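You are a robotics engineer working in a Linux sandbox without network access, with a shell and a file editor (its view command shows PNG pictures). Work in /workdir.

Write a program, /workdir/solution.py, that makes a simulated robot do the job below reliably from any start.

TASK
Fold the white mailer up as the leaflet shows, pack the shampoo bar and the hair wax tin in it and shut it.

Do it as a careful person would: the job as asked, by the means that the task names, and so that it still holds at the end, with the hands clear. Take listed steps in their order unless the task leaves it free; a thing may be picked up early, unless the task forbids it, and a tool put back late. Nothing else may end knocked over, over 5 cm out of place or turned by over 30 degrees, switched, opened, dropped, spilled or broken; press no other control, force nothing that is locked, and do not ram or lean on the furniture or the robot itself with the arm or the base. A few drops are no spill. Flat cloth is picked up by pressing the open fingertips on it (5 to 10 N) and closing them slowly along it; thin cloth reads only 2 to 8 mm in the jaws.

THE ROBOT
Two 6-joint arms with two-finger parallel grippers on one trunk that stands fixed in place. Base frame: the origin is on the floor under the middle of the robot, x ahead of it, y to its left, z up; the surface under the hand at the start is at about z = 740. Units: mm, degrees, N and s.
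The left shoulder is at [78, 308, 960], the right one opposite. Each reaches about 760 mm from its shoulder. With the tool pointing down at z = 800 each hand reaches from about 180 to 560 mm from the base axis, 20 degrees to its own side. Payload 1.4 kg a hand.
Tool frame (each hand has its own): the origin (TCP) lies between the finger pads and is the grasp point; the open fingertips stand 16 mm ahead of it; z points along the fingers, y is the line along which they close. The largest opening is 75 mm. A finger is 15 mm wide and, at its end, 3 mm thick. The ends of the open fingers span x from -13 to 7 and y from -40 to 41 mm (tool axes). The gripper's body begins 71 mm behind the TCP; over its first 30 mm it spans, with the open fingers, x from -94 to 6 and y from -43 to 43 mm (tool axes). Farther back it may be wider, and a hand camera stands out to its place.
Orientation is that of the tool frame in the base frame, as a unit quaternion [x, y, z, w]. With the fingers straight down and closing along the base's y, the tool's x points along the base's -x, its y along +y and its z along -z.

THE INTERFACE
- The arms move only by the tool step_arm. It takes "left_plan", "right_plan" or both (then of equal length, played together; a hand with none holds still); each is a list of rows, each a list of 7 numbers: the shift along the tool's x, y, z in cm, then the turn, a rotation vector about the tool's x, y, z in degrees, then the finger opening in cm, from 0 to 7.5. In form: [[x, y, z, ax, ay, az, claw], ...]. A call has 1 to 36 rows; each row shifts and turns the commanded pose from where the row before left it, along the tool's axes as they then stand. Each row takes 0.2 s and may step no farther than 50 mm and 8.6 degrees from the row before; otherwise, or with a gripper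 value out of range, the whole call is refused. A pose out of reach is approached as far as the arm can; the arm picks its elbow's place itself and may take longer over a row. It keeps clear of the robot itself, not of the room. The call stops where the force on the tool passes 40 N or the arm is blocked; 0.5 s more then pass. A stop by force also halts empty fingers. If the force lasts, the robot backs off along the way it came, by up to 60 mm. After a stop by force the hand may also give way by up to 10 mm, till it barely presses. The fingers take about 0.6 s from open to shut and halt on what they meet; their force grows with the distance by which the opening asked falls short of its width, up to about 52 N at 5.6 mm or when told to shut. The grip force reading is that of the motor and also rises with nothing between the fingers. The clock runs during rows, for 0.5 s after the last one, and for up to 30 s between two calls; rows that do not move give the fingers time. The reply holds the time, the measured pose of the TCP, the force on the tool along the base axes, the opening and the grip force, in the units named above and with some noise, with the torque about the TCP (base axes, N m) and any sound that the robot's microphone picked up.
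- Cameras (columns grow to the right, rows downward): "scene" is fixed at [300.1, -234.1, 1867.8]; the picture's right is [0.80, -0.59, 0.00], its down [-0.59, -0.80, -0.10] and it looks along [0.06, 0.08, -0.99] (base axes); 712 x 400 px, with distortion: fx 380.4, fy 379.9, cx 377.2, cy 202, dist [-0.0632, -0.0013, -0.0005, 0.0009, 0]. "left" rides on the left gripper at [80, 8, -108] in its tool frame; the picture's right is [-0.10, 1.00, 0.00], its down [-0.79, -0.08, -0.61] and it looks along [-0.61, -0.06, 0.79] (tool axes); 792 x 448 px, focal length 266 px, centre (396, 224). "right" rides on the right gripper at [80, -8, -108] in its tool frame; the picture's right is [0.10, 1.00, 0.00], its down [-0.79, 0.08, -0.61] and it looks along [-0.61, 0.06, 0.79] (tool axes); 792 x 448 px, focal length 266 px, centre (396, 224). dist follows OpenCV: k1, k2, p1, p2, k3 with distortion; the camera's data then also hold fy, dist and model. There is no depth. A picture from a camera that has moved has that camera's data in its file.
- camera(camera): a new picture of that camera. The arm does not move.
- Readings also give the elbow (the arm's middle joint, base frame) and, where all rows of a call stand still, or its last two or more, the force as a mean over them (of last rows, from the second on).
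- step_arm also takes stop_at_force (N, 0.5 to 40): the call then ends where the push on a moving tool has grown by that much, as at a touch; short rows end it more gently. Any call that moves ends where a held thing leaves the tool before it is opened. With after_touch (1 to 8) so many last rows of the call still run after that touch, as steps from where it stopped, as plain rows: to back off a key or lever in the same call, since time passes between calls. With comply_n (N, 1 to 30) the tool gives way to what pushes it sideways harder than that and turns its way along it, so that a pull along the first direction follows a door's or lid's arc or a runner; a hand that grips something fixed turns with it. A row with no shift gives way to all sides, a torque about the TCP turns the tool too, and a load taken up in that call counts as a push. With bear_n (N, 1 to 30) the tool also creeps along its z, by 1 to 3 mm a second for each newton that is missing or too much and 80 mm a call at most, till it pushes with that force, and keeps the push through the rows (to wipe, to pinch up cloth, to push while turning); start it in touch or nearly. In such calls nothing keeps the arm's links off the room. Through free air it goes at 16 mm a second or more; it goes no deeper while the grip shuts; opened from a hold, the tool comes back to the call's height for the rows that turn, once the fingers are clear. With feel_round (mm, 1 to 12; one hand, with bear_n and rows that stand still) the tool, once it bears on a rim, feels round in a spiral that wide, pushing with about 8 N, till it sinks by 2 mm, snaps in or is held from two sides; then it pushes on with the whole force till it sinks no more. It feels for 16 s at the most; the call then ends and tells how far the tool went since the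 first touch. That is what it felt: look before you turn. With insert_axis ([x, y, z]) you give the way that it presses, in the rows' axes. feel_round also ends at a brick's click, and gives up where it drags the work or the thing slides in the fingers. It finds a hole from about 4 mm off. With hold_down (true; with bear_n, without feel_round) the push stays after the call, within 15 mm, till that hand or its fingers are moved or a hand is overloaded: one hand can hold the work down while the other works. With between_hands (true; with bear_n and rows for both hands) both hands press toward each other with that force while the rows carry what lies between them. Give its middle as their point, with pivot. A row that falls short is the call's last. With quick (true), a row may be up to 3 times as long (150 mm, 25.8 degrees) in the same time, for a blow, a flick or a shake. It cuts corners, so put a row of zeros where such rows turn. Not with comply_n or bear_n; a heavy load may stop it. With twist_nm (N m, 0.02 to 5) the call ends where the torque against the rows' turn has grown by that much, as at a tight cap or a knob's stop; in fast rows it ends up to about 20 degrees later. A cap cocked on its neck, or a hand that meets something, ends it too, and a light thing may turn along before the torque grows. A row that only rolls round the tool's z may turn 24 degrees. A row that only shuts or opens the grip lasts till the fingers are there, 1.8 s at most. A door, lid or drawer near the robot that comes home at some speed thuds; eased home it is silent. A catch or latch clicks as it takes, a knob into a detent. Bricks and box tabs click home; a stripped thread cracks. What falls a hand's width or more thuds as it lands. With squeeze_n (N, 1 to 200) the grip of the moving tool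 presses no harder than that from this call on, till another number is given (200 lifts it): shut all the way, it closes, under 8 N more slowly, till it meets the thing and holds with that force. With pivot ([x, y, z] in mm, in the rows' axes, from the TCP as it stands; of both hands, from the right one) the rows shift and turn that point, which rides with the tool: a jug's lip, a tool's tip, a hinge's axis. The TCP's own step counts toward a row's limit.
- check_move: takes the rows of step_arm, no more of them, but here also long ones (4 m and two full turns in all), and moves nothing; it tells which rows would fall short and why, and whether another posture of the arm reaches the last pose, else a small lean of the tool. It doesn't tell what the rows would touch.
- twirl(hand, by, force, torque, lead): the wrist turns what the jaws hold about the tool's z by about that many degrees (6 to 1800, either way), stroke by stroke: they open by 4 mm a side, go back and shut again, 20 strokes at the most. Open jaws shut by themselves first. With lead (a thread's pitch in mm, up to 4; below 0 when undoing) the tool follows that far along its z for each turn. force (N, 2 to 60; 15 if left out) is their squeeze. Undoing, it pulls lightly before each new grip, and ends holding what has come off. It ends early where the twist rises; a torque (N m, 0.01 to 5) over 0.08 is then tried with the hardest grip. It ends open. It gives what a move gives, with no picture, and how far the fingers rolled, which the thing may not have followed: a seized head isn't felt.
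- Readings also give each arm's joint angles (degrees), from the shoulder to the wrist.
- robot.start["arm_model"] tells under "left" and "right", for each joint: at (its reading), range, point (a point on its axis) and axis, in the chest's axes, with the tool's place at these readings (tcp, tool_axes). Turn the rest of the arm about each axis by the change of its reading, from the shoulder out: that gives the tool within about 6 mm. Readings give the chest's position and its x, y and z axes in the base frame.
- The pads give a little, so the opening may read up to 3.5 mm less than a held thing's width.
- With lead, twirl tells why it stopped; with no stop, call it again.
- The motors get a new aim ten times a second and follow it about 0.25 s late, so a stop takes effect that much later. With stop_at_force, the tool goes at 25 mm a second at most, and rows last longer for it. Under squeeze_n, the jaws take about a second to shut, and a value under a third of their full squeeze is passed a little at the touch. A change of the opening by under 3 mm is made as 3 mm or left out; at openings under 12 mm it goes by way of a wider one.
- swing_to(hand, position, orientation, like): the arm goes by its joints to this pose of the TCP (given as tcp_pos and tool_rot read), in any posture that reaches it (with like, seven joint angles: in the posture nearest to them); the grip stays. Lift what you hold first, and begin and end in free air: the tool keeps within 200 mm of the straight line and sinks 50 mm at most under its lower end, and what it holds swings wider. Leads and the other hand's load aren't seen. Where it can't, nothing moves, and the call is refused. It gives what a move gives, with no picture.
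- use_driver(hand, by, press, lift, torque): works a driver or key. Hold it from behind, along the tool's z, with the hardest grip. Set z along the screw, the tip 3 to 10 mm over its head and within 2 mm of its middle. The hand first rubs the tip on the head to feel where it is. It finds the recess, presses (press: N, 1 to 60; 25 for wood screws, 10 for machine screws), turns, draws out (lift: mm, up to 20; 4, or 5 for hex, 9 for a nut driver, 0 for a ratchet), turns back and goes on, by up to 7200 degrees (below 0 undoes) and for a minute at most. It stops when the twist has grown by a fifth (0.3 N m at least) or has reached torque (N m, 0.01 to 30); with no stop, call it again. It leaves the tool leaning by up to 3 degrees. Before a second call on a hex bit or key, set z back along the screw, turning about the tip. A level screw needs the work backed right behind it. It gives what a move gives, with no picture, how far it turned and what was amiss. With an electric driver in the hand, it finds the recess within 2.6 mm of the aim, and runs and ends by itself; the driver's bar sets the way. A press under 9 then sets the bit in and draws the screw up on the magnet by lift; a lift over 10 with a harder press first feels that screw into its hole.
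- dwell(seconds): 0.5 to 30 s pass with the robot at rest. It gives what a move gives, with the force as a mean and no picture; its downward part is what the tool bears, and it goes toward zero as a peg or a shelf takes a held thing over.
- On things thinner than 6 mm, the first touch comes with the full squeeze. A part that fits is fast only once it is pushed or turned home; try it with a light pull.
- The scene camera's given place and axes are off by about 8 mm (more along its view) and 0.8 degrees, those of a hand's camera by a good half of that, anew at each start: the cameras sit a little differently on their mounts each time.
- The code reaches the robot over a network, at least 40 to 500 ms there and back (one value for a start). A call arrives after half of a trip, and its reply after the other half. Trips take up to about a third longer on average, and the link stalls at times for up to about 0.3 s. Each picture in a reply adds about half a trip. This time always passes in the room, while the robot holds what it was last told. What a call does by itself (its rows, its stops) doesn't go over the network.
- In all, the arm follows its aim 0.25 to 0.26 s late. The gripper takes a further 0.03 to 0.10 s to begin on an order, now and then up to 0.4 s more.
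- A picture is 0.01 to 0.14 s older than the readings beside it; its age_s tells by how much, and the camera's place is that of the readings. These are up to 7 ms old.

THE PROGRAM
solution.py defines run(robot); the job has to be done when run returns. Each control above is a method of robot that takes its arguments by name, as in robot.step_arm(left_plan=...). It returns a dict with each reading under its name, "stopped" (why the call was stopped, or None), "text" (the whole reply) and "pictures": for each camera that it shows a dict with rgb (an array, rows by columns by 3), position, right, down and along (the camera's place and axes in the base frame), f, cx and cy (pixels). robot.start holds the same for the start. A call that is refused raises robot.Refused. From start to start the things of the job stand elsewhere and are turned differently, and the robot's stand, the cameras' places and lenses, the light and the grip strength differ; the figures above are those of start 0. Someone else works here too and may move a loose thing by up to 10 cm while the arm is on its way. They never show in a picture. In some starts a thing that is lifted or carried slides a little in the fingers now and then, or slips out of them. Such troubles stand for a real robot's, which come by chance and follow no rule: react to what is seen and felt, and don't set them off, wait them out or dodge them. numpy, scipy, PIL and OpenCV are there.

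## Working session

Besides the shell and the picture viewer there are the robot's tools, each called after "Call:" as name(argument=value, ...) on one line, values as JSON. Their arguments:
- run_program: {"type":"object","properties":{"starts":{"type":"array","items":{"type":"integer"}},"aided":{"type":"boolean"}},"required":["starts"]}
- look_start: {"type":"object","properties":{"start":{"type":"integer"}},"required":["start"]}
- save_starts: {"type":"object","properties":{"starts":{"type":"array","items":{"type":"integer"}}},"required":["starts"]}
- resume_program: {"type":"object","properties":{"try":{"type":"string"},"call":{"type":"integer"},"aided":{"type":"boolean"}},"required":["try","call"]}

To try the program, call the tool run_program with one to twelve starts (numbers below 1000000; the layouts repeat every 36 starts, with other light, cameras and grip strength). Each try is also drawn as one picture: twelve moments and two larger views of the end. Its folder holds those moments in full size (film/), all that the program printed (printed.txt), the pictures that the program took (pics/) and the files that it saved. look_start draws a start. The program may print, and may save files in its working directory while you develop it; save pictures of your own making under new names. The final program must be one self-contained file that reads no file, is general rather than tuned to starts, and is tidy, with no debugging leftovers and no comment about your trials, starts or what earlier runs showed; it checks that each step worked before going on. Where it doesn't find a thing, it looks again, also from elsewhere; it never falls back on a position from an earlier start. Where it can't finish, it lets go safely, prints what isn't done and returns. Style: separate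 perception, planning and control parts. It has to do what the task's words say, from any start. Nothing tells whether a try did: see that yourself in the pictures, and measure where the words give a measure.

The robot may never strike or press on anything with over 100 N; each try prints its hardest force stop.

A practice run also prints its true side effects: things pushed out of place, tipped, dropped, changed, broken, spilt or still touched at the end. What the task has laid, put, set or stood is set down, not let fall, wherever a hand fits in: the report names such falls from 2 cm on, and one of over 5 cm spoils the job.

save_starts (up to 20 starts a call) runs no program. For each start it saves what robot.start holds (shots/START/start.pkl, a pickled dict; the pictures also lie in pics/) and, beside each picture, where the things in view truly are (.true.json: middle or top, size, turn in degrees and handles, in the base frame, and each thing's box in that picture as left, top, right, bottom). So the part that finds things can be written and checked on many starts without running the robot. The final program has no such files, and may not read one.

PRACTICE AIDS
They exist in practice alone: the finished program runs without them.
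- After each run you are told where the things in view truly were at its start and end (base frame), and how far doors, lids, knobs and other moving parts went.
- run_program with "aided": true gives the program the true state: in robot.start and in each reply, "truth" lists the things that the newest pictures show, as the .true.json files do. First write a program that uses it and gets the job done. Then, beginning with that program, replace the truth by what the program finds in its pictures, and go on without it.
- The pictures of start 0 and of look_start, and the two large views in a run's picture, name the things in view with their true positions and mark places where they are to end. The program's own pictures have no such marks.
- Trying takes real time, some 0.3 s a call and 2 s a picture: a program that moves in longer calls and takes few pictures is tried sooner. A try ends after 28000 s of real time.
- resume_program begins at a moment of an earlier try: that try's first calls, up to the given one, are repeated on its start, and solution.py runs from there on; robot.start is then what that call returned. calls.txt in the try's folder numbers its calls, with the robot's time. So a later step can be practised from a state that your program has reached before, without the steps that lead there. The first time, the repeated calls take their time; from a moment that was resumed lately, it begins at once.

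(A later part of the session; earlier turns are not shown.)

```bash
cd /workdir && cat dev/d_control.py
```

```text
# ---------------------------------------------------------------- control

class Arm:
    """One arm's command, and what has been learnt about how its soft, sticky joints follow it."""
    STIFFNESS = 1000 * np.array([80, 80, 80, 11, 11.5, 10])
    CENTRE = np.array([350.0, 0.0, 800.0])
    FRICTION, SAG = slice(6, 12), slice(12, 18)
    SAG_SIGMA = np.radians(0.15)

    def __init__(self, chain):
        self.chain = chain
        self.x = np.r_[np.zeros(6), np.radians([0.25] * 6), np.zeros(6)]
        self.P = np.diag(np.r_[np.zeros(6), np.radians([0.07] * 6), [self.SAG_SIGMA] * 6] ** 2)
        self.command = self.q = self.way = self.aim = None

    def start_over(self, reading, aim):
        """Takes the place where the hand stands as its command, which is then known only roughly."""
        self.command, self.q, self.way, self.aim = reading.pose, reading.q, np.zeros(6), aim
        self.doubt(reading)

    def doubt(self, reading, shift=0.0):
        """Allows for the command being off by a little of each joint's angle, and by a shift (mm)."""
        spread = np.linalg.inv(self.lever(reading.pose)) @ self.chain.jacobian(reading.q) * np.radians(0.45)
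        self.P[:6, :6] += spread @ spread.T + np.diag([shift] * 3 + [shift / 400] * 3) ** 2

    def lever(self, pose):
        """How a small shift and turn about CENTRE moves a pose."""
        A = np.eye(6)
        A[:3, 3:] = np.cross(np.eye(3), pose[:3, 3] - self.CENTRE).T
        return A

    def command_for(self, pose, q, way, load):
        """What to ask of the joints so that they come to a pose, moving the given way and under a load."""
        lead = way * self.x[self.FRICTION] - self.x[self.SAG] + self.chain.jacobian(q).T @ load / self.STIFFNESS
        return self.chain.forward(q + lead) @ inv(self.chain.forward(q)) @ pose

    def advance(self, aim, command, q, way):
        keep = np.exp(-np.degrees(np.abs(q - self.q).max()) / 40)
        self.x[self.SAG] *= keep
        self.P[self.SAG] *= keep
        self.P[:, self.SAG] *= keep
        self.P[self.SAG, self.SAG] += (1 - keep ** 2) * self.SAG_SIGMA ** 2 * np.eye(6)
        self.aim, self.command, self.q, self.way = aim, command, q, way

    def learn(self, reading, in_the_open=False):
        """Learns from where the free hand has come to rest. Near the work, a large error means that it touches."""
        J = self.chain.jacobian(reading.q)
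        H = np.hstack([self.lever(reading.pose), -J * self.way, J])
        off = np.r_[reading.pose[:3, 3] - self.command[:3, 3], logr(reading.pose[:3, :3] @ self.command[:3, :3].T)]
        residual = off - H @ self.x
        noise = np.radians(0.08 + 0.15 * (1 - np.abs(self.way)))
        S = H @ self.P @ H.T + (J * noise ** 2) @ J.T + np.diag([0.02] * 3 + [1e-6] * 3)
        if residual @ np.linalg.solve(S, residual) > 60:
            if in_the_open:
                self.doubt(reading, np.linalg.norm(residual[:3]) + 400 * np.linalg.norm(residual[3:]))
                self.learn(reading)
            return
        gain = self.P @ H.T @ np.linalg.inv(S)
        self.x += gain @ residual
        self.P -= gain @ H @ self.P
        R = rotv(self.x[3:6])
        self.command = hom(R, self.x[:3] + self.CENTRE - R @ self.CENTRE) @ self.command
        self.x[:6] = 0


class Rig:
    """The arms and cameras, moved and read in true poses."""

    def __init__(self, robot):
        self.robot = robot
        self.chains = {h: Chain(robot.start, h) for h in HANDS}
        self.belief = Belief(self.chains)
        self.arms = {h: Arm(self.chains[h]) for h in HANDS}
        self.clicked, self.tints = False, {}
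        self.take(robot.start)
        for hand in HANDS:
            self.arms[hand].start_over(self.readings[hand], Aim(self.tool(hand), self.readings[hand].opening))

    def take(self, reply):
        self.readings = {h: Reading(reply, h) for h in HANDS}
        self.clicked |= 'heard: click' in reply.get('text', '')

    def tool(self, hand):
        """Where the hand is."""
        return self.belief.tool(hand, self.readings[hand].pose, self.readings[hand].q)

    def aim(self, hand):
        return self.arms[hand].aim

    def look(self, camera):
        view = View(camera, self.robot.camera(camera=camera)['pictures'][camera], self.readings)
        if camera not in self.tints:
            self.tints[camera] = view.wood_tint()
        view.balance(self.tints[camera])
        if camera in HANDS:
            self.belief.wander(camera)
        return view

    def wait(self, seconds):
        self.take(self.robot.dwell(seconds=seconds))

    def next_row(self, hand, last, aim):
        """The row that leads on to an aim, and the state after it: aim, command, joint angles, their way."""
        _, command, q, way = last
        pose, q_new, _ = self.belief.reading_for(hand, aim.pose, q)
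        way = np.clip(way + np.degrees(q_new - q) / 0.1, -1, 1)
        D = inv(command) @ self.arms[hand].command_for(pose, q_new, way, aim.load)
        spin = logr(D[:3, :3])
        spin *= min(1, np.radians(8.5) / (np.linalg.norm(spin) + 1e-12))
        shift = D[:3, 3] * min(1, 49 / (np.linalg.norm(D[:3, 3]) + 1e-12))
        row = [float(v) for v in (*shift / 10, *np.degrees(spin), np.clip(aim.opening, 0, 75) / 10)]
        return row, (aim, command @ hom(rotv(spin), shift), q_new, way)

    def rows(self, paths, step, swing):
        """Cuts paths of equal length into short steps: for each hand a list of rows with the states after them."""
        rows = {h: [(None, (a.aim, a.command, a.q, a.way))] for h, a in self.arms.items() if h in paths}
        for goals in zip(*paths.values()):
            legs = {h: (rows[h][-1][1][0], goal) for h, goal in zip(paths, goals)}
            n = 1
            for begin, goal in legs.values():
                far, turned = apart(begin.pose, goal.pose)
                n = max(n, far / step, turned / swing, np.abs(goal.load - begin.load)[:3].max() / 1.5)
            n = int(np.ceil(n))
            for h, (begin, goal) in legs.items():
                for i in range(n):
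                    rows[h].append(self.next_row(h, rows[h][-1][1], begin.toward(goal, (i + 1) / n)))
        return {h: r[1:] for h, r in rows.items()}

    def send(self, rows, options):
        """One call to the arms; returns the number of rows that ran, why it was stopped, and how far it fell short."""
        try:
            reply = self.robot.step_arm(**{h + '_plan': [row for row, _ in r] for h, r in rows.items()}, **options)
        except self.robot.Refused as refusal:
            raise Trouble(f'a move was refused: {refusal}') from refusal
        self.take(reply)
        stopped = reply['stopped']
        shortfalls = re.findall(r'(left|right) hand out of reach.*?row (\d+).*?short by ([\d.]+) mm', reply['text'])
        ends = [row for _, row, _ in shortfalls] + re.findall(r'row (\d+)', stopped or '')
        done = min(len(next(iter(rows.values()))), *map(int, ends), 36)
        short = {h: float(mm) for h, _, mm in shortfalls}
        for hand, r in rows.items():
            arm, (aim, command, q, way) = self.arms[hand], r[done - 1][1]
            if hand in short:
                before = r[done - 2][1][1] if done > 1 else arm.command
                command = blend(command, before, min(1, short[hand] / (apart(command, before)[0] + 1e-6)))
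                arm.doubt(self.readings[hand], short[hand] / 2)
            arm.advance(aim, command, q, way)
        if stopped:
            for hand, arm in self.arms.items():
                arm.start_over(self.readings[hand], Aim(self.tool(hand), arm.aim.opening))
        return done, stopped, max(short.values(), default=0)

    def play(self, paths, step=20.0, swing=6.0, rest=0, free=False, carrying=False, **options):
        """Takes the hands through lists of aims of equal length. Free hands learn from where they come to rest."""
        rows = self.rows(paths, step, swing)
        for r in rows.values():
            r += [([0.0] * 6 + r[-1][0][6:], r[-1][1])] * (rest + free)
        resting = {h: arm.aim for h, arm in self.arms.items() if h not in paths}
        while len(next(iter(rows.values()))):
            done, stopped, short = self.send({h: r[:36] for h, r in rows.items()}, options)
            if short > 12:
                raise Trouble('a pose was out of reach')
            if stopped and (carrying or 'held thing left' not in stopped):
                raise Trouble(stopped)
            if stopped:
                for hand, aim in resting.items():
                    self.move(hand, aim)
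            rows = {h: r[done - bool(stopped):] for h, r in rows.items()}
            if stopped or short:
                rows = self.rows({h: [state[0] for _, state in r] for h, r in rows.items()}, step, swing)
        if free:
            for hand in paths:
                self.arms[hand].learn(self.readings[hand], apply(self.tool(hand), TIP)[2] > TABLE + 170)

    def move(self, hand, *aims, **options):
        self.play({hand: aims}, **options)

    def travel(self, **paths):
        """Moves free hands at a good pace."""
        self.play(paths, step=40, swing=8, free=True)

    def place(self, hand, *aims, within=1.0, **options):
        """Moves a free hand, and corrects it till its fingertips are that near (mm) to the last aim."""
        self.move(hand, *aims, free=True, **options)
        for _ in range(3):
            if np.linalg.norm(apply(self.tool(hand), TIP) - apply(aims[-1].pose, TIP)) < within:
                break
            self.arms[hand].q = self.readings[hand].q
            self.move(hand, aims[-1], free=True)

    def compliance(self, hand):
        """How far (mm) the fingertips give for each newton, as a matrix."""
        J = self.chains[hand].jacobian(self.arms[hand].q)
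        J = J[:3] + np.cross(J[3:].T, self.aim(hand).pose[:3, :3] @ TIP).T
        return (J / Arm.STIFFNESS) @ J.T


class Bench:
    """Handling of the mailer, in its own frame."""

    def __init__(self, rig):
        self.rig, self.belief = rig, rig.belief

    def frame(self):
        return self.belief.frame()

    def angle(self, panel):
        return self.belief.angles()[panel]

    def axis(self, direction):
        """The level axis of the mailer that is nearest to a direction of the base frame."""
        local = self.frame()[:3, :3].T @ direction
        return max((X, -X, Y, -Y), key=lambda a: a @ local)

    def aim(self, hand):
        return self.rig.aim(hand).within(inv(self.frame()))

    def tip(self, hand, tip=TIP):
        return apply(inv(self.frame()) @ self.rig.tool(hand), tip)

    def move(self, hand, *aims, **options):
        self.rig.move(hand, *[a.within(self.frame()) for a in aims], **options)

    def place(self, hand, *aims, **options):
        self.rig.place(hand, *[a.within(self.frame()) for a in aims], **options)

    def park(self, *hands, at=(330, 340, 180)):
        """Takes open hands to their own sides, where their cameras overlook the table."""
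        points = {h: np.array(at) * [1, SIDE[h], 1] + TABLE * UP for h in hands}
        self.rig.travel(**{h: [from_above(self.rig.chains[h], points[h], 75, 10, 0, SIDE[h] * 20)] for h in hands})

    def withdraw(self):
        """Takes the load off both hands, opens them a little and brings them away from the work."""
        for hand in HANDS:
            here = Aim(self.rig.tool(hand), self.rig.readings[hand].opening)
            opened = here.opened(min(here.opening + 16, 75))
            away = opened.backed(60)
            high = from_above(self.rig.chains[hand], [*away.pose[:2, 3], TABLE + 245], opened.opening, 12)
            near_work = np.linalg.norm(self.tip(hand)[:2]) < 280
            way_out = [away, away.toward(high, 0.3).shifted(40 * UP), high] if near_work else [opened.shifted(30 * UP)]
            for aim in (here, opened, *way_out):
                with contextlib.suppress(Trouble):
                    self.rig.move(hand, aim, rest=1)
            for height in (255, 180)[not near_work:]:
                with contextlib.suppress(Trouble):
                    self.park(hand, at=(330, 340, height))

    def glance(self, *cameras, slid=1.5, fingertips=False, **bent):
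        """Updates the mailer's pose and creases from new pictures; 'bent' gives the likely angles of fresh folds."""
        views = [self.rig.look(camera) for camera in cameras]
        if fingertips:
            self.belief.see_fingertips(views[0])
        prior = self.belief.loosen(slid, slid / 2, slid / 1.5).expect(6, **bent).copy()
        fit = self.belief.see(views)
        for panel in bent:
            if fit.of(panel).denies(0.55):
                fit = self.belief.take_best(views, prior.otherwise_bent(panel))
                prior.expect(4, **{panel: self.angle(panel)})
        if fit.denies(0.55):
            views = views if 'scene' in cameras else [self.rig.look('scene'), *views]
            fit = self.belief.take_best(views, prior.elsewhere(), 0.8)
            if not fit.confirms(0.65):
                self.belief.x, self.belief.P = prior.x, prior.P
                raise Trouble('the mailer does not look as it should')
        return fit

    def approach(self, hand, *aims, within=1.0, **options):
        """Brings a hand to where it is to begin, looks from there and sets it right."""
        self.move(hand, *aims, step=30, free=True, **options)
        for _ in range(3):
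            before = self.frame() @ aims[-1].pose
            self.glance(hand)
            if apart(before, self.frame() @ aims[-1].pose)[0] < 12:
                return self.place(hand, aims[-1], within=within)
            self.move(hand, self.aim(hand).backed(40), aims[-1].backed(40), aims[-1], free=True)
        raise Trouble('the mailer keeps moving')

    def hold(self, hand, R, point, *via, force=20.0):
        """Presses the shut fingers on the floor panel."""
        touch = tip_at(R, [*point, CARD])
        self.approach(hand, *via, touch.shifted(12 * UP), within=1.5)
        self.move(hand, touch.pushing(-3 * UP), touch.pushing(-force * UP), step=4)

    def let_go(self, hand, *via):
        eased = self.aim(hand).backed(0)
        self.move(hand, eased, eased.shifted(12 * UP), step=6)
        self.move(hand, *via, free=True)

    def release(self, hand, back=45, up=40):
        """Lets go of a panel that is between the fingers."""
        eased = self.aim(hand).backed(0)
        self.move(hand, eased, eased.opened(30), rest=2)
        self.move(hand, eased.opened(30).backed(back), eased.opened(30).backed(back).shifted(up * UP), free=True)

    def bend(self, hand, stroke, first, peak, moment, first_moment=0.0):
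        """Pushes a panel round till the fingertip tells that it is at the peak; returns that angle and the moment."""
        self.move(hand, *stroke.aims(first, peak, first_moment, moment), step=8)
        for _ in range(6):
            angle = stroke.angle_at(self.tip(hand), peak)
            if angle > peak - 1.5 or moment > 15 * stroke.radius:
                break
            push = self.frame()[:3, :3] @ panel_axes(stroke.panel, stroke.state(peak))[1]
            force = 0.8 * np.radians(peak - angle) * stroke.radius / (push @ self.rig.compliance(hand) @ push)
            moment += np.clip(force, 0.5, 2.5) * stroke.radius
            self.move(hand, stroke.aim(peak, moment))
        return stroke.angle_at(self.tip(hand), peak), moment

    def follow(self, hand, *aims, most=4.0):
        """Goes from aim to aim against something that yields, adding the force that it takes to keep up."""
        R, extra = self.frame()[:3, :3], np.zeros(3)
        for aim in aims:
            for _ in range(3):
                self.move(hand, Aim(aim.pose, aim.opening, aim.load + aim.pushing(extra).load), step=6, rest=1)
                behind = apply(aim.pose, TIP) - self.tip(hand)
                extra = extra + 0.7 * R.T @ np.linalg.solve(self.rig.compliance(hand) + 0.5 * np.eye(3), R @ behind)
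                extra *= min(1, most / (np.linalg.norm(extra) + 1e-9))
                if np.linalg.norm(behind[1:]) < 3.5:
                    break

    def drag(self, goal, near_edge, force=6.0):
        """Slides the flat blank some way toward a goal under one fingertip of each hand."""
        rig = self.rig
        frames, tracks = plan_drag(rig.chains, self.frame(), goal, near_edge)
        aims = {h: [from_above(rig.chains[h], point) for point in tracks[h]] for h in HANDS}
        rig.travel(**{h: [aims[h][0].shifted(70 * UP)] for h in HANDS})
        self.glance(*HANDS, slid=0.3)
        if apart(frames[0], self.frame())[0] > 10:
            return
        rig.play({h: [aims[h][0].shifted(10 * UP)] for h in HANDS}, free=True)
        rig.play({h: [aims[h][0].pushing(-2 * UP), aims[h][0].pushing(-force * UP)] for h in HANDS}, step=4)
        held = [apply(inv(self.frame()) @ rig.tool(h), TIP) for h in HANDS]
        ways = {h: [unit(way) for way in np.gradient(tracks[h], axis=0)] for h in HANDS}
        rig.play({h: [aim.pushing(force * (0.6 * way - UP)) for aim, way in zip(aims[h], ways[h])] for h in HANDS},
                 step=10, swing=4, rest=1)
        tips = [apply(rig.tool(h), TIP) for h in HANDS]
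        pose, local = (hom(frame(UP, a - b), (a + b) / 2) for a, b in (tips, held))
        self.belief.move_box(pose @ inv(local), 8, 4)
        here = {h: Aim(rig.tool(h), 0) for h in HANDS}
        rig.play({h: [here[h].shifted(3 * UP), here[h].shifted(20 * UP), here[h].shifted(80 * UP)] for h in HANDS}, free=True)
        self.glance(*CAMERAS)
```

```bash
cd /workdir && sed -n 1,330p dev/e_job.py
```

```text
# ---------------------------------------------------------------- the job

class Job(Bench):
    """The steps of the job. Each goes by what is seen of the mailer, so it can be begun again."""
    LOOKOUTS = [(330, 340, 180), (380, 230, 260), (400, 470, 260)]

    def __init__(self, rig):
        super().__init__(rig)
        self.near_edge = self.leaflet = None
        self.things = {}

    # ---- getting to know the table

    def look_out(self):
        """Takes both hands to one lookout after another."""
        for place in self.LOOKOUTS:
            self.park(*HANDS, at=place)
            yield

    def find_blank(self):
        for _ in self.look_out():
            views = [self.rig.look(camera) for camera in CAMERAS]
            for view in views[1:]:
                self.belief.see_fingertips(view)
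            found = {view: TableMap(Sight(view, self.belief)).find_blank() for view in views}
            views.sort(key=found.get, reverse=True)
            guess = self.belief.copy().move_box(level_pose(*found[views[0]][1:]), 30, 5)
            if guess.see(views, 3).confirms(0.75):
                self.belief.x, self.belief.P = guess.x, guess.P
                return
        raise Trouble('the mailer was not found')

    def calibrate(self, *outlooks):
        """Learns the errors of each arm from pictures of the flat blank."""
        for hand in HANDS:
            for outlook in outlooks:
                middle = apply(self.frame(), BLANK_MIDDLE / 2)
                self.rig.travel(**{hand: [overlook(self.rig.chains[hand], hand, middle, *outlook)]})
                self.glance(hand, slid=0, fingertips=True)
            self.park(hand)

    def survey(self):
        self.find_blank()
        self.calibrate((60, 150, 0, 0, -35), (30, 100, 15, 0, 35))
        self.near_edge, self.leaflet = free_table(TableMap(Sight(self.rig.look('scene'), self.belief)), self.frame())
        self.things = dict(zip(HANDS, sorted((BAR, TIN), key=lambda thing: -self.locate(thing)[1])))

    # ---- handling the things

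    def sight(self, thing, *cameras, ground=TABLE):
        """x, y and yaw of a thing, or None."""
        score, place = max(thing.find(Sight(self.rig.look(camera), self.belief), ground) for camera in cameras)
        return np.array(place) if score > 0.33 else None

    def locate(self, thing):
        for _ in self.look_out():
            if (place := self.sight(thing, *CAMERAS)) is not None:
                return place
        raise Trouble(f'the {thing.name} was not found')

    def is_holding(self, hand):
        return self.rig.aim(hand).opening == 0 and abs(self.rig.readings[hand].opening - Thing.WIDTH + 1.5) < 4.5

    def carry(self, hand, *aims, **options):
        self.rig.move(hand, *[aim.opened(0) for aim in aims], carrying=True, **options)
        if not self.is_holding(hand):
            raise Trouble('the thing is not between the fingers')

    def pick(self, hand, place, leans):
        """Takes up the hand's thing; returns the grip's lean and tilt, or None where the arm can't do it so."""
        rig, thing = self.rig, self.things[hand]
        aim, plan = overlook(rig.chains[hand], hand, place, 50, 120), None
        for _ in range(5):
            rig.travel(**{hand: [aim]})
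            before, place = place, self.sight(thing, hand)
            if place is None:
                raise Trouble(f'the {thing.name} is no longer where it was')
            turned = (place[2] - before[2] + 90) % 180 - 90
            if plan and np.linalg.norm((place - before)[:2]) < 15 and abs(turned) < 12:
                break
            if not (plan := plan_grip(rig.chains[hand], hand, thing, place, leans)):
                return None
            aim = grip_at(place, *plan).backed(55)
        grip = grip_at(place, plan[0] + turned, *plan[1:])
        rig.place(hand, grip.backed(30), within=2)
        rig.move(hand, grip, step=10, free=True)
        rig.move(hand, grip.opened(0), squeeze_n=12, rest=6)
        self.carry(hand, grip, rest=3)
        self.carry(hand, grip.shifted(18 * UP).pushing(UP), step=8)
        return plan[1:]

    def set_aside(self, hand, lean, tilt=0.0):
        """Sets down what the hand holds, out of the way and where it is easy to take up again."""
        down = aside(hand, lean, tilt)
        self.carry(hand, down.shifted(18 * UP).pushing(UP), step=15)
        self.carry(hand, down, step=5)
        self.rig.move(hand, down, rest=3)
        self.rig.move(hand, down.backed(60), free=True)
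        self.park(hand)

    def shift(self, hand, place):
        held = self.pick(hand, place, (-25, -12, 0, 12, 24, 35, 42))
        if not held:
            raise Trouble(f'the {self.things[hand].name} is out of reach')
        self.set_aside(hand, *held)

    def make_room(self):
        for hand, thing in self.things.items():
            place = self.locate(thing)
            if SIDE[hand] * place[1] < 435:
                self.shift(hand, place)

    def holds(self, place):
        return (np.abs(apply(inv(self.frame()), [*place[:2], TABLE])[:2]) < [95, 65]).all()

    def fetch(self, hand, beside):
        """Brings the hand's thing next to the mailer; tells whether it is there and sits well in the fingers."""
        thing = self.things[hand]
        if not self.pick(hand, self.locate(thing), [35]):
            self.shift(hand, self.locate(thing))
            return False
        self.carry(hand, beside.within(self.frame()), step=15)
        self.glance('scene', OTHER[hand], slid=0.5)
        place = self.sight(thing, hand, ground=TABLE + 21)
        if place is not None and abs((apply(inv(self.frame()), [*place[:2], TABLE]) - self.tip(hand))[1]) > 9:
            self.set_aside(hand, 35)
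            return False
        return True

    def pack(self, hand):
        thing, s = self.things[hand], SIDE[hand]
        if self.holds(self.locate(thing)):
            return
        level = grip_at((s * 33, 1), 90, 35, ground=CARD).pushing(UP)
        down = level.within(about(Y, -s * 14, np.array([s * 7, 0, CARD])))
        beside, over = level.shifted([-s * 215, -15, 18]), down.shifted([s * 2, -6, 72])
        if not any(self.fetch(hand, beside) for _ in range(3)):
            raise Trouble(f'the {thing.name} could not be gripped well')
        path = [beside.shifted(35 * UP), over.shifted([-s * 130, -12, 0]), over.shifted(-12 * Y), over]
        self.carry(hand, *[aim.within(self.frame()) for aim in path], step=15)
        self.carry(hand, *[aim.within(self.frame()) for aim in (down.shifted([s * 2, -4, 40]), down.backed(0))], step=6)
        opened = down.backed(0).opened(61)
        self.move(hand, opened, rest=3)
        way_out = [opened.shifted([s * 2, -12, 30]), *[aim.backed(0).opened(61) for aim in path[2:0:-1]]]
        self.move(hand, *way_out, step=10, free=True)
        self.park(hand)
        self.glance(*CAMERAS)
        place = self.sight(thing, *CAMERAS, ground=TABLE + CARD)
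        if place is not None and not self.holds(place):
            raise Trouble(f'the {thing.name} did not stay in the mailer')

    # ---- front and back walls, with the lid to one side of the robot

    def centre_blank(self):
        x = min(max(405, self.near_edge + 95), self.leaflet - 225)
        goal = level_pose(x, 0, 179 if abs(yaw_of(self.frame())) > 90 else 1)
        for _ in range(7):
            far, turned = apart(self.frame(), goal)
            if far < 15 and turned < 4.5:
                self.park(*HANDS)
                return self.calibrate((90, 55, 25, 20, 45), (70, 55, 25, -20, -45), (50, 60, 0, 0, 0))
            self.drag(goal, self.near_edge)
        raise Trouble('the blank would not slide into place')

    def prise(self, hand, R, push):
        """Lifts the tuck's edge by friction against one finger, so far that the lid keeps a little of the bend."""
        edge = np.array([0, 265.7, -CARD / 2])
        tip = finger_tip(R, 70, Y)
        at = tip_at(R, on_panel('tuck', edge, {}), 70, tip)
        self.approach(hand, at.shifted(14 * Y + 50 * UP), at.shifted(8 * Y + 12 * UP))
        self.move(hand, at.shifted(6 * Y + UP), at.shifted(6 * Y).pushing(-3 * UP, tip),
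                  at.pushing(-2 * Y - 3 * UP, tip), at.pushing(-push * Y - 2 * UP, tip), step=3)
        path = []
        for angle in np.linspace(0, 30, 9)[1:]:
            strain = min(angle / 18, 1)
            state = {'back': angle, 'lid': 12 * strain, 'tuck': 4 * strain}
            place = on_panel('tuck', edge, state)
            chord = unit(place - 51.5 * Y)
            aim = tip_at(rotv(0.7 * logr(panel_poses(state)['tuck'][:3, :3])) @ R, place, 70, tip)
            path.append(aim.pushing(-push * chord + 2.0 * strain * unit(UP - chord * chord[2]), tip))
        self.move(hand, *path, step=6)
        self.move(hand, *path[-2::-1], at.shifted(4 * UP), at.shifted(20 * Y + 20 * UP), step=10)
        self.glance(hand, lid=5)

    def get_under(self, hand, stroke, edge, look=True):
        """Slides the shut fingers under a raised edge."""
        out = np.array([*PANELS[stroke.panel][2], 0.0])
        under = tip_at(stroke.axes(0), [*stroke.point[:2], 1.5])
        before = under.shifted((edge - stroke.point @ out) * out)
        (self.approach if look else self.place)(hand, before.shifted(30 * out + 30 * UP), before.shifted(14 * out + 6 * UP))
        self.move(hand, before.shifted(8 * out), under, step=4)

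    def set_upright(self, hand, stroke, angle, moment):
        """Holds a wall far past upright till it only springs back to upright."""
        for seconds in (7, 12, 20):
            _, moment = self.bend(hand, stroke, angle, 151, moment)
            self.rig.wait(seconds)
            self.move(hand, *stroke.aims(151, 62, moment, 0), step=10)
            self.glance(hand, 'scene', **{stroke.panel: 84})
            angle, moment = 62, min(moment, 300)
            if not 55 < self.angle(stroke.panel) < 81:
                break
        if self.angle(stroke.panel) < 76:
            raise Trouble(f'the {stroke.panel} wall does not stand')

    def sides(self):
        """The hand on the lid's side, the other hand, and the mailer's axis that points to the robot."""
        hand = 'right' if self.axis(-Y) @ Y > 0 else 'left'
        return hand, OTHER[hand], self.axis(-X)

    def inside_axes(self, near):
        """Tool axes for a hand between the front and back walls; near the robot it has less room to lean."""
        return hand_axes(-near, np.interp(self.frame()[0, 3], [350, 390], [12, 25]), near)

    def raise_back(self):
        pusher, holder, near = self.sides()
        R = hand_axes(Y, 52, near)
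        self.hold(holder, R, (0, -25), tip_at(R, [0, -70, 70]), force=22)

        def axes(angle):
            return hand_axes(-Y, np.interp(angle, [30, 75, 110], [46, 55, 48]), near)

        stroke = Stroke('back', 50, 0, axes, {})
        if self.angle('back') < 40:
            for push in (4.5, 5.5, 6.5):
                if on_panel('tuck', 265 * Y, self.belief.angles())[2] < 9:
                    self.prise(pusher, hand_axes(-Y, 7, near), push)
            far = Stroke('back', 196, 0, axes, {})
            self.get_under(pusher, far, 265.7)
            self.move(pusher, *far.aims(2, 20, 0, 300), *far.aims(20, 108, 300, 300), step=12)
            self.move(pusher, *far.aims(108, 74, 300, 0), step=15)
            self.move(pusher, stroke.aim(74), step=12)
            self.belief.expect(6, lid=8).expect(5, backearL=-5, backearR=-5)
            self.set_upright(pusher, stroke, 74, 130)
        else:
            first = self.angle('back') - 20
            self.approach(pusher, stroke.aim(first).shifted(120 * Y), stroke.aim(first))
            self.set_upright(pusher, stroke, first, 130)
        self.move(pusher, self.aim(pusher).shifted(60 * Y), free=True)
        self.let_go(holder, tip_at(R, [0, -70, 70]))
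        self.glance(*CAMERAS)

    def raise_front(self):
        holder, pusher, near = self.sides()
        x = 20 * near[0]
        stroke = Stroke('front', 39, x, lambda angle: hand_axes(Y, np.interp(angle, [90, 130], [48, 57]), near), {})
        way, first = over_lid(near), self.angle('front') - 15
        if first < 15:
            angles = self.belief.angles()
            R = frame(-panel_axes('tuck', angles)[0] * np.cos(0.4) - near * np.sin(0.4), near)
            grip = tip_at(R, on_panel('tuck', [0, 243, 0], angles), 30)
            self.place(holder, grip.backed(60).shifted(60 * Y), grip.backed(45), grip, within=2)
            self.move(holder, grip.opened(0), squeeze_n=15, rest=4)
            self.approach(pusher, tip_at(stroke.axes(0), [x, -140, 25]), within=3)
            tipped = [grip.opened(0).within(about(-X, a, np.array([0, 53, 0]))) for a in (10, 20, 30)]
            self.move(holder, *tipped, step=10)
            self.belief.move_box(self.frame() @ hom(t=5 * Y), 0, 0)
            self.get_under(pusher, stroke, 112, look=False)
            self.move(holder, *tipped[1::-1], grip.opened(0), step=10)
            self.move(holder, grip, rest=2)
            self.belief.expect(3, back=angles['back'] - 2)
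            way[0], first = grip.backed(35), 20
        else:
            self.approach(pusher, stroke.aim(first).shifted(-50 * Y + 30 * UP), stroke.aim(first))
        self.glance(pusher, 'scene', slid=5, front=max(first - 14, self.angle('front')))
        R = turn(X, 5) @ self.inside_axes(near)
        self.hold(holder, R, (x, 23), *way, tip_at(R, [x, 8, 70]), force=24)
        self.glance(pusher)
        self.move(pusher, *stroke.aims(min(first, 60), 70, 280, 250), step=8)
        self.belief.expect(5, frontearL=-5, frontearR=-5)
        self.set_upright(pusher, stroke, 70, 150)
        self.move(pusher, self.aim(pusher).shifted(-50 * Y + 30 * UP), free=True)
        self.let_go(holder, tip_at(R, [x, 8, 70]), *over_lid(near)[::-1])
        self.park(*HANDS)
        self.glance(*CAMERAS)

    def face_front(self):
        """Takes the front wall between the fingers and slides the mailer round till its front faces the robot."""
        goal = level_pose(min(max(415, self.near_edge + 80), self.leaflet - 185), 0, -90)
        for _ in range(4):
            far, turned = apart(self.frame(), goal)
            if far < 12 and turned < 4:
                return
            hand, angles = 'right' if wrap(yaw_of(self.frame()) + 90) < 0 else 'left', self.belief.angles()
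            s = -SIDE[hand]
            R = turn(X, 90 - angles['front']) @ self.inside_axes(s * X)
            grip = tip_at(R, on_panel('front', [s * 20, -90, 0], angles), 30)
            way = over_lid(s * X) if turned > 40 else []
            self.approach(hand, *way, grip.backed(45).shifted(40 * UP), grip.backed(45), within=3)
            self.place(hand, grip, within=2)
            self.move(hand, grip.opened(0), squeeze_n=25, rest=4)
            now = self.frame()
            held = inv(self.rig.tool(hand)) @ now
            self.rig.move(hand, *[grip.opened(0).within(blend(now, goal, u)) for u in np.linspace(0, 1, 9)[1:]],
                          step=12, swing=5)
            self.belief.move_box(self.rig.tool(hand) @ held, 4, 3)
            self.release(hand, 60, 10)
            self.park(hand)
            self.glance(*CAMERAS, front=angles['front'])
        raise Trouble('the mailer would not turn')

    # ---- side walls, with the front to the robot

    def take_front(self, hand, lean=28):
        """Takes the front wall between the fingers, near the hand's own end of it, and presses it down upright."""
        s = -SIDE[hand]
        upright = tip_at(hand_axes(-s * X, lean, s * X), [s * (65 - 0.75 * lean), -51.5, 33], 30)
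        grip = upright.within(about(X, 90 - self.angle('front'), np.array([0, -51.5, CARD / 2])))
        self.approach(hand, grip.backed(40).shifted(30 * UP), grip.backed(40), within=3)
        self.place(hand, grip, within=2)
        self.move(hand, grip.opened(0), squeeze_n=30, rest=4)
        self.move(hand, upright.opened(0), upright.opened(0).pushing(-22 * UP))
        self.belief.loosen(2.5, 1.2).expect(1.5, front=90)

    def fold_ear(self, hand, ear, out, peak):
        angles = self.belief.angles()
        end = np.sign(PANELS[ear][3][0][1])
        first, last = np.array([(53, -8, 90), (58, -45, 82)] if end > 0 else [(45, -5, 20), (45, 20, 20)])
        stroke = Stroke(ear, 28, end * (51.5 + (9 if end > 0 else 16)),
                        lambda angle: from_side(out, *(first + (last - first) * ramp(angle, 20, 140))), angles)
        begin = min(angles[ear], 50)
        ready = stroke.aim(begin).shifted(-12 * panel_axes(ear, {**angles, ear: begin})[1])
        self.approach(hand, ready.shifted(40 * out + 75 * UP), ready.shifted(20 * out + 5 * UP), within=4)
        self.place(hand, ready, within=2)
        self.move(hand, *stroke.aims(begin, max(begin, 20), 0, 35), *stroke.aims(max(begin, 20), 70, 35, 45), step=8)
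        _, moment = self.bend(hand, stroke, 70, peak, 45, 45)
        self.rig.wait(7)
        self.move(hand, *stroke.aims(peak, 100, moment, 0), step=10)
```

```bash
cd /workdir && sed -n 330,600p dev/e_job.py
```

```text
        self.move(hand, *stroke.aims(peak, 100, moment, 0), step=10)
        away = self.aim(hand).backed(0)
        self.move(hand, away.shifted(25 * out), away.shifted(60 * out + 10 * UP), free=True)
        self.glance(hand, 'scene', **({'back': angles['back'] - 5} if end > 0 else {}), **{ear: 92})

    def nudge_back(self, hand, tag, out):
        """Pushes the back wall upright by the lid's wing."""
        angles = self.belief.angles()

        def at(back):
            point = on_panel('wing' + tag, 100 * out + 148 * Y - 5 * UP, {**angles, 'back': back})
            return tip_at(from_side(out, 53, 0, 90), point)

        first = at(angles['back'] - 8)
        self.move(hand, first.shifted(45 * out), first, at(94), at(80), step=10)
        self.move(hand, at(76), at(76).shifted(60 * out), at(95).shifted(70 * out), free=True)
        self.glance(hand, 'scene', back=84)

    def line_up_ears(self, hand, tag, out):
        """Nearly closes the fingers on both ears of a side, which sets them in line."""
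        grip = tip_at(hand_axes(Y, 38, -Y), 80 * out + 12 * Y + 13 * UP)
        wide = grip.shifted(-8 * out).opened(50)
        self.place(hand, wide.backed(45).shifted(60 * UP), wide.backed(45).shifted(15 * UP), wide, step=30, within=2)
        self.move(hand, grip.opened(20), grip.opened(4), rest=2)
        self.release(hand)
        self.belief.expect(3, **{'backear' + tag: 91, 'frontear' + tag: 91})
        self.glance(hand, 'scene')

    def raise_side(self, hand, tag, out):
        def axes(angle):
            u = ramp(angle, 20, 90)
            return turn(Y, out[0] * (55 - 15 * u)) @ hand_axes(Y, 34 * u, -Y)

        holder, far = OTHER[hand], Stroke('outer' + tag, 110, -15, axes, {})
        pressed = self.aim(holder)
        eased = pressed.backed(0).pushing(-2 * UP)
        self.approach(hand, tip_at(axes(0), 238 * out - 15 * Y + 28 * UP), within=3)
        self.move(holder, eased, eased.within(about(-out[0] * Y, 8, -83 * out)), step=8)
        self.get_under(hand, far, 209.8, look=False)
        self.move(holder, eased, pressed, step=8)
        self.belief.expect(2, **{'outer' + tag: 5, 'inner' + tag: 3})
        self.glance(hand, slid=2.5)
        self.move(hand, *far.aims(5, 20, 0, 150), *far.aims(20, 93, 150, 130), step=12)

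    def roll_over(self, hand, tag, out):
        """One finger bears the outer wall while the other rolls the inner wall over; tells whether it clicked."""
        outer, top, inner = (name + tag for name in ('outer', 'top', 'inner'))

        def axes(lean):
            return turn(Y, out[0] * lean) @ hand_axes(Y, 34, -Y)

        def rolled(angle, anchored=1.0, radius=32, moment=130):
            bent = min(angle - 8, 92)
            state = {outer: 90, top: bent, inner: angle - bent}
            point = on_panel(inner, out * (151.1 + radius) - CARD / 2 * UP, state)
            lean = min(0.47 * (180 - angle), 57)
            opening = (84.7 - point @ out) / np.cos(np.radians(lean)) if angle > 60 else 62
            aim = tip_at(axes(lean), point, opening, finger_tip(axes(lean), opening, -out))
            force = panel_axes(inner, state)[1] * moment / np.interp(angle, [90, 100], [radius + 7, radius])
            lacking = 190 - np.cross(point - 83.2 * out, force) @ np.cross(out, UP)
            return aim.pushing(force - anchored * out * max(lacking / 30, 4))

        def pinching(lean):
            tip = finger_tip(axes(lean), min(self.rig.readings[hand].opening, 22), out)
            return tip_at(axes(lean), 84.7 * out + 32 * UP, 0, tip).pushing(-3 * out)

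        self.move(hand, rolled(16, 0, 36, 60), rolled(30, 0), rolled(45, 0), rolled(60, 0), rolled(60), step=8)
        self.move(hand, *[rolled(angle) for angle in range(65, 161, 5)], step=6)
        self.rig.clicked = False
        for _ in range(6):
            self.move(hand, pinching(-3), pinching(7), squeeze_n=18, swing=2, rest=1)
            if self.rig.readings[hand].opening < 11.5:
                break
        shut = tip_at(axes(0), 80 * out + 32 * UP)
        for squeeze, push in ((7, 13), (13, 24)):
            self.move(hand, shut, squeeze_n=squeeze, rest=2)
            self.move(hand, shut.pushing(-push * UP), rest=1)
            if self.rig.clicked:
                break
        self.release(hand, 65)
        self.belief.expect(1.5, back=90, **{outer: 90, top: 81, inner: 98, 'backear' + tag: 90, 'frontear' + tag: 90})
        return self.rig.clicked

    def press_wall(self, hand, out, force):
        """Presses a fingertip on top of a finished side wall."""
        touch = tip_at(turn(Y, out[0] * 30) @ hand_axes(Y, 30, -Y), 79.5 * out + 8 * Y + 64 * UP)
        self.approach(hand, touch.backed(30), touch.shifted(8 * UP), within=1.5)
        self.move(hand, touch.pushing(-3 * UP), touch.pushing(-force * UP), step=4)
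        return touch

    def fold_side(self, hand):
        tag, out = hand[0].upper(), -SIDE[hand] * X
        self.take_front(OTHER[hand])
        self.glance(hand, 'scene')
        for ear in ('backear' + tag, 'frontear' + tag):
            for peak in (156, 163):
                if self.angle(ear) < 76:
                    self.fold_ear(hand, ear, out, peak)
            if self.angle(ear) < 70:
                raise Trouble('an ear is not folded in')
        self.line_up_ears(hand, tag, out)
        for _ in range(2):
            if self.angle('back') < 82:
                self.nudge_back(hand, tag, out)
        self.raise_side(hand, tag, out)
        if not self.roll_over(hand, tag, out):
            self.let_go(hand, self.press_wall(hand, out, 14).backed(70))
        self.release(OTHER[hand])
        self.park(*HANDS)
        self.glance(*CAMERAS, **({} if self.rig.clicked else {'outer' + tag: 90}))
        if not self.rig.clicked and self.angle('outer' + tag) < 84:
            raise Trouble(f'the {hand} wall is not locked')

    # ---- the lid

    def crease(self, hand, out, panel, point, lid, peak, seconds):
        """Takes a flap of the lid between the fingers and turns it to a peak, and the lid to an angle."""
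        angles = self.belief.angles()

        def state(u):
            return {'lid': angles['lid'] + (lid - angles['lid']) * u ** 1.5, panel: angles[panel] + u * (peak - angles[panel])}

        def pinch(u):
            bent = {**angles, **state(u)}
            R = panel_poses(bent)[panel][:3, :3] @ frame(-0.84 * out - 0.54 * Y, out)
            return tip_at(R, on_panel(panel, point, bent))

        self.approach(hand, pinch(0).opened(30).backed(60), within=4)
        angles = self.belief.angles()
        self.place(hand, pinch(0).opened(30), within=2)
        self.move(hand, pinch(0), squeeze_n=30, rest=4)
        self.move(hand, *[pinch(u) for u in np.linspace(0, 1, 10)[1:]])
        self.rig.wait(seconds)
        self.move(hand, pinch(0.78), pinch(0.55))
        self.release(hand, 50, 0)
        self.glance(hand, 'scene', **state(0.55))

    def fold_wing(self, hand, wing, out, peak):
        if self.angle(wing) < 20:
            self.crease(hand, out, wing, 94 * out + 165 * Y, self.angle('lid'), 55, 0.5)
        angles = self.belief.angles()

        def axes(angle):
            return from_side(out, *[np.interp(angle, [20, 90, 160], v) for v in ([62, 68, 75], [-5, -20, -36], [90, 85, 85])])

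        def yielding(angle):
            return {'lid': angles['lid'] + np.interp(angle, [25, 55, 90, 160], [0, 6, 2, -5])}

        stroke, begin = Stroke(wing, 40, 158, axes, angles, yielding), max(angles[wing], 55)
        ready = stroke.aim(angles[wing] - 16)
        self.place(hand, ready.shifted(50 * out + 10 * UP), ready, step=30, within=2)
        self.move(hand, *stroke.aims(angles[wing], begin, 0, 100), step=8)
        _, moment = self.bend(hand, stroke, begin, peak, 100, 100)
        self.rig.wait(7)
        self.move(hand, *stroke.aims(peak, 92, moment, 0), step=10)
        away = self.aim(hand).backed(0)
        self.move(hand, away.shifted(25 * out), away.shifted(70 * out + 10 * UP), free=True)
        self.glance(hand, 'scene', lid=angles['lid'], **{wing: 90})

    def fold_flaps(self, hand):
        """Folds in the wing on the hand's side, and before it the tuck if that is still to do."""
        wing, out = 'wing' + hand[0].upper(), -SIDE[hand] * X
        self.take_front(OTHER[hand], 38)
        self.glance(hand, 'scene')
        if self.angle('tuck') < 45:
            self.crease(hand, out, 'tuck', 36 * out + 226 * Y, -32, 108, 7)
        for peak in (149, 158, 165):
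            if self.angle(wing) < 84:
                self.fold_wing(hand, wing, out, peak)
        self.release(OTHER[hand])
        self.park(*HANDS)
        self.glance(*CAMERAS)
        if self.angle('tuck') < 45 or self.angle(wing) < 80:
            raise Trouble('a flap of the lid is not folded in')

    def shut_lid(self, hand):
        """The rear fingertip drives the lid; as it slides toward the hinge, the front one wedges the tuck in."""
        out = -SIDE[hand] * X
        touch = self.press_wall(OTHER[hand], -out, 22)
        self.glance(hand, 'scene')
        angles = self.belief.angles()

        def fork(lid, lean, radius, moment=200, opening=50):
            R = turn(X, lean) @ hand_axes(-out, 52, out)
            state = {**angles, 'back': 91, 'lid': lid}
            along, normal = panel_axes('lid', state)
            hinge = on_panel('lid', -28 * out + 112.5 * Y - CARD / 2 * UP, state)
            tip = finger_tip(R, opening, Y) + 3 * X
            aim = tip_at(R, hinge + radius * along, opening, tip)
            front = apply(aim.pose, tip * [1, -1, 1]) - hinge
            if opening < 70 and lid < 66:
                wedged = np.degrees(np.arctan2(front @ normal - CARD / 2, front @ along - 99.5)) - 2
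                state['tuck'] = max(wedged, angles['tuck'])
            push = panel_axes('tuck', state)[1] * min(3 * (state['tuck'] - angles['tuck']), 130) / 38
            return aim.pushing(push + normal * (moment - np.cross(front, push)[0]) / radius)

        first, over = fork(angles['lid'] - 7, -8, 89, 0, 75), fork(30, -31, 88)
        self.place(hand, first.shifted(5 * UP + 140 * out), first, step=30, within=2)
        self.follow(hand, fork(5, -13, 89, 90, 75), over.opened(75), over, fork(32, -11, 86), fork(36, -6, 75),
                    fork(41, -1, 65), fork(46, 4, 55), fork(50, 8, 47), fork(57, 15, 47), fork(64, 22, 47))
        self.follow(hand, fork(67, 22, 64), fork(73, 22, 77), fork(82, 22, 79))
        self.move(hand, fork(90, 22, 79, 250), step=6)
        self.move(hand, fork(90, 22, 79, 650), step=6)
        self.rig.wait(8)
        self.let_go(hand, self.aim(hand).backed(70))
        self.let_go(OTHER[hand], touch.backed(70))
        self.park(*HANDS)
        self.belief.expect(2, tuck=88, wingL=90, wingR=90)
        self.glance(*CAMERAS, lid=90)
        if self.angle('lid') < 84:
            raise Trouble('the lid is not shut')

    # ---- the whole

    def steps(self):
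        """What each step does, the step, and the creases to look at again if it goes wrong."""
        side = {hand: [name + hand[0].upper() for name in ('outer', 'top', 'inner', 'backear', 'frontear')] for hand in HANDS}
        return [
            ('survey the table', self.survey, []),
            ('make room', self.make_room, []),
            ('slide the blank into place', self.centre_blank, []),
            ('raise the back wall', self.raise_back, ['back', 'lid']),
            ('raise the front wall', self.raise_front, ['back', 'front']),
            ('turn the mailer', self.face_front, []),
            *[(f'fold the {hand} wall', partial(self.fold_side, hand), ['back', *side[hand]]) for hand in HANDS],
            *[(f'pack the thing on the {hand}', partial(self.pack, hand), []) for hand in HANDS],
            ('fold the tuck and the right wing', partial(self.fold_flaps, 'right'), ['lid', 'tuck', 'wingR']),
            ('fold the left wing', partial(self.fold_flaps, 'left'), ['lid', 'wingL']),
            ('shut the lid', partial(self.shut_lid, 'left'), ['lid', 'tuck', 'wingL', 'wingR']),
        ]

    def break_off(self):
        """Sets down what is being carried and takes the hands away."""
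        for hand in filter(self.is_holding, HANDS):
            with contextlib.suppress(Trouble):
                if np.abs(self.tip(hand)[:2]).max() < 150:
                    high = self.aim(hand).shifted((95 - self.tip(hand)[2]) * UP)
                    self.move(hand, high, high.shifted(-SIDE[hand] * 200 * X), step=15)
                self.set_aside(hand, 35)
        self.withdraw()

    def attempt(self, what, step, creases):
        """Tries a step up to four times; tells whether it is done."""
        for tries in range(4):
            try:
                if tries and self.things:
                    self.glance(*CAMERAS, slid=4, **{name: self.angle(name) for name in creases})
                step()
                return True
            except Trouble as trouble:
                print(f'Trouble when trying to {what}: {trouble}.')
                self.break_off()
        return False


def run(robot):
    job = Job(Rig(robot))
    steps = job.steps()
    for i, step in enumerate(steps):
        if not job.attempt(*step):
            print('Not done: ' + '; '.join(what for what, *_ in steps[i:]) + '.')
            return
    print('The mailer is folded, packed and shut.')
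```

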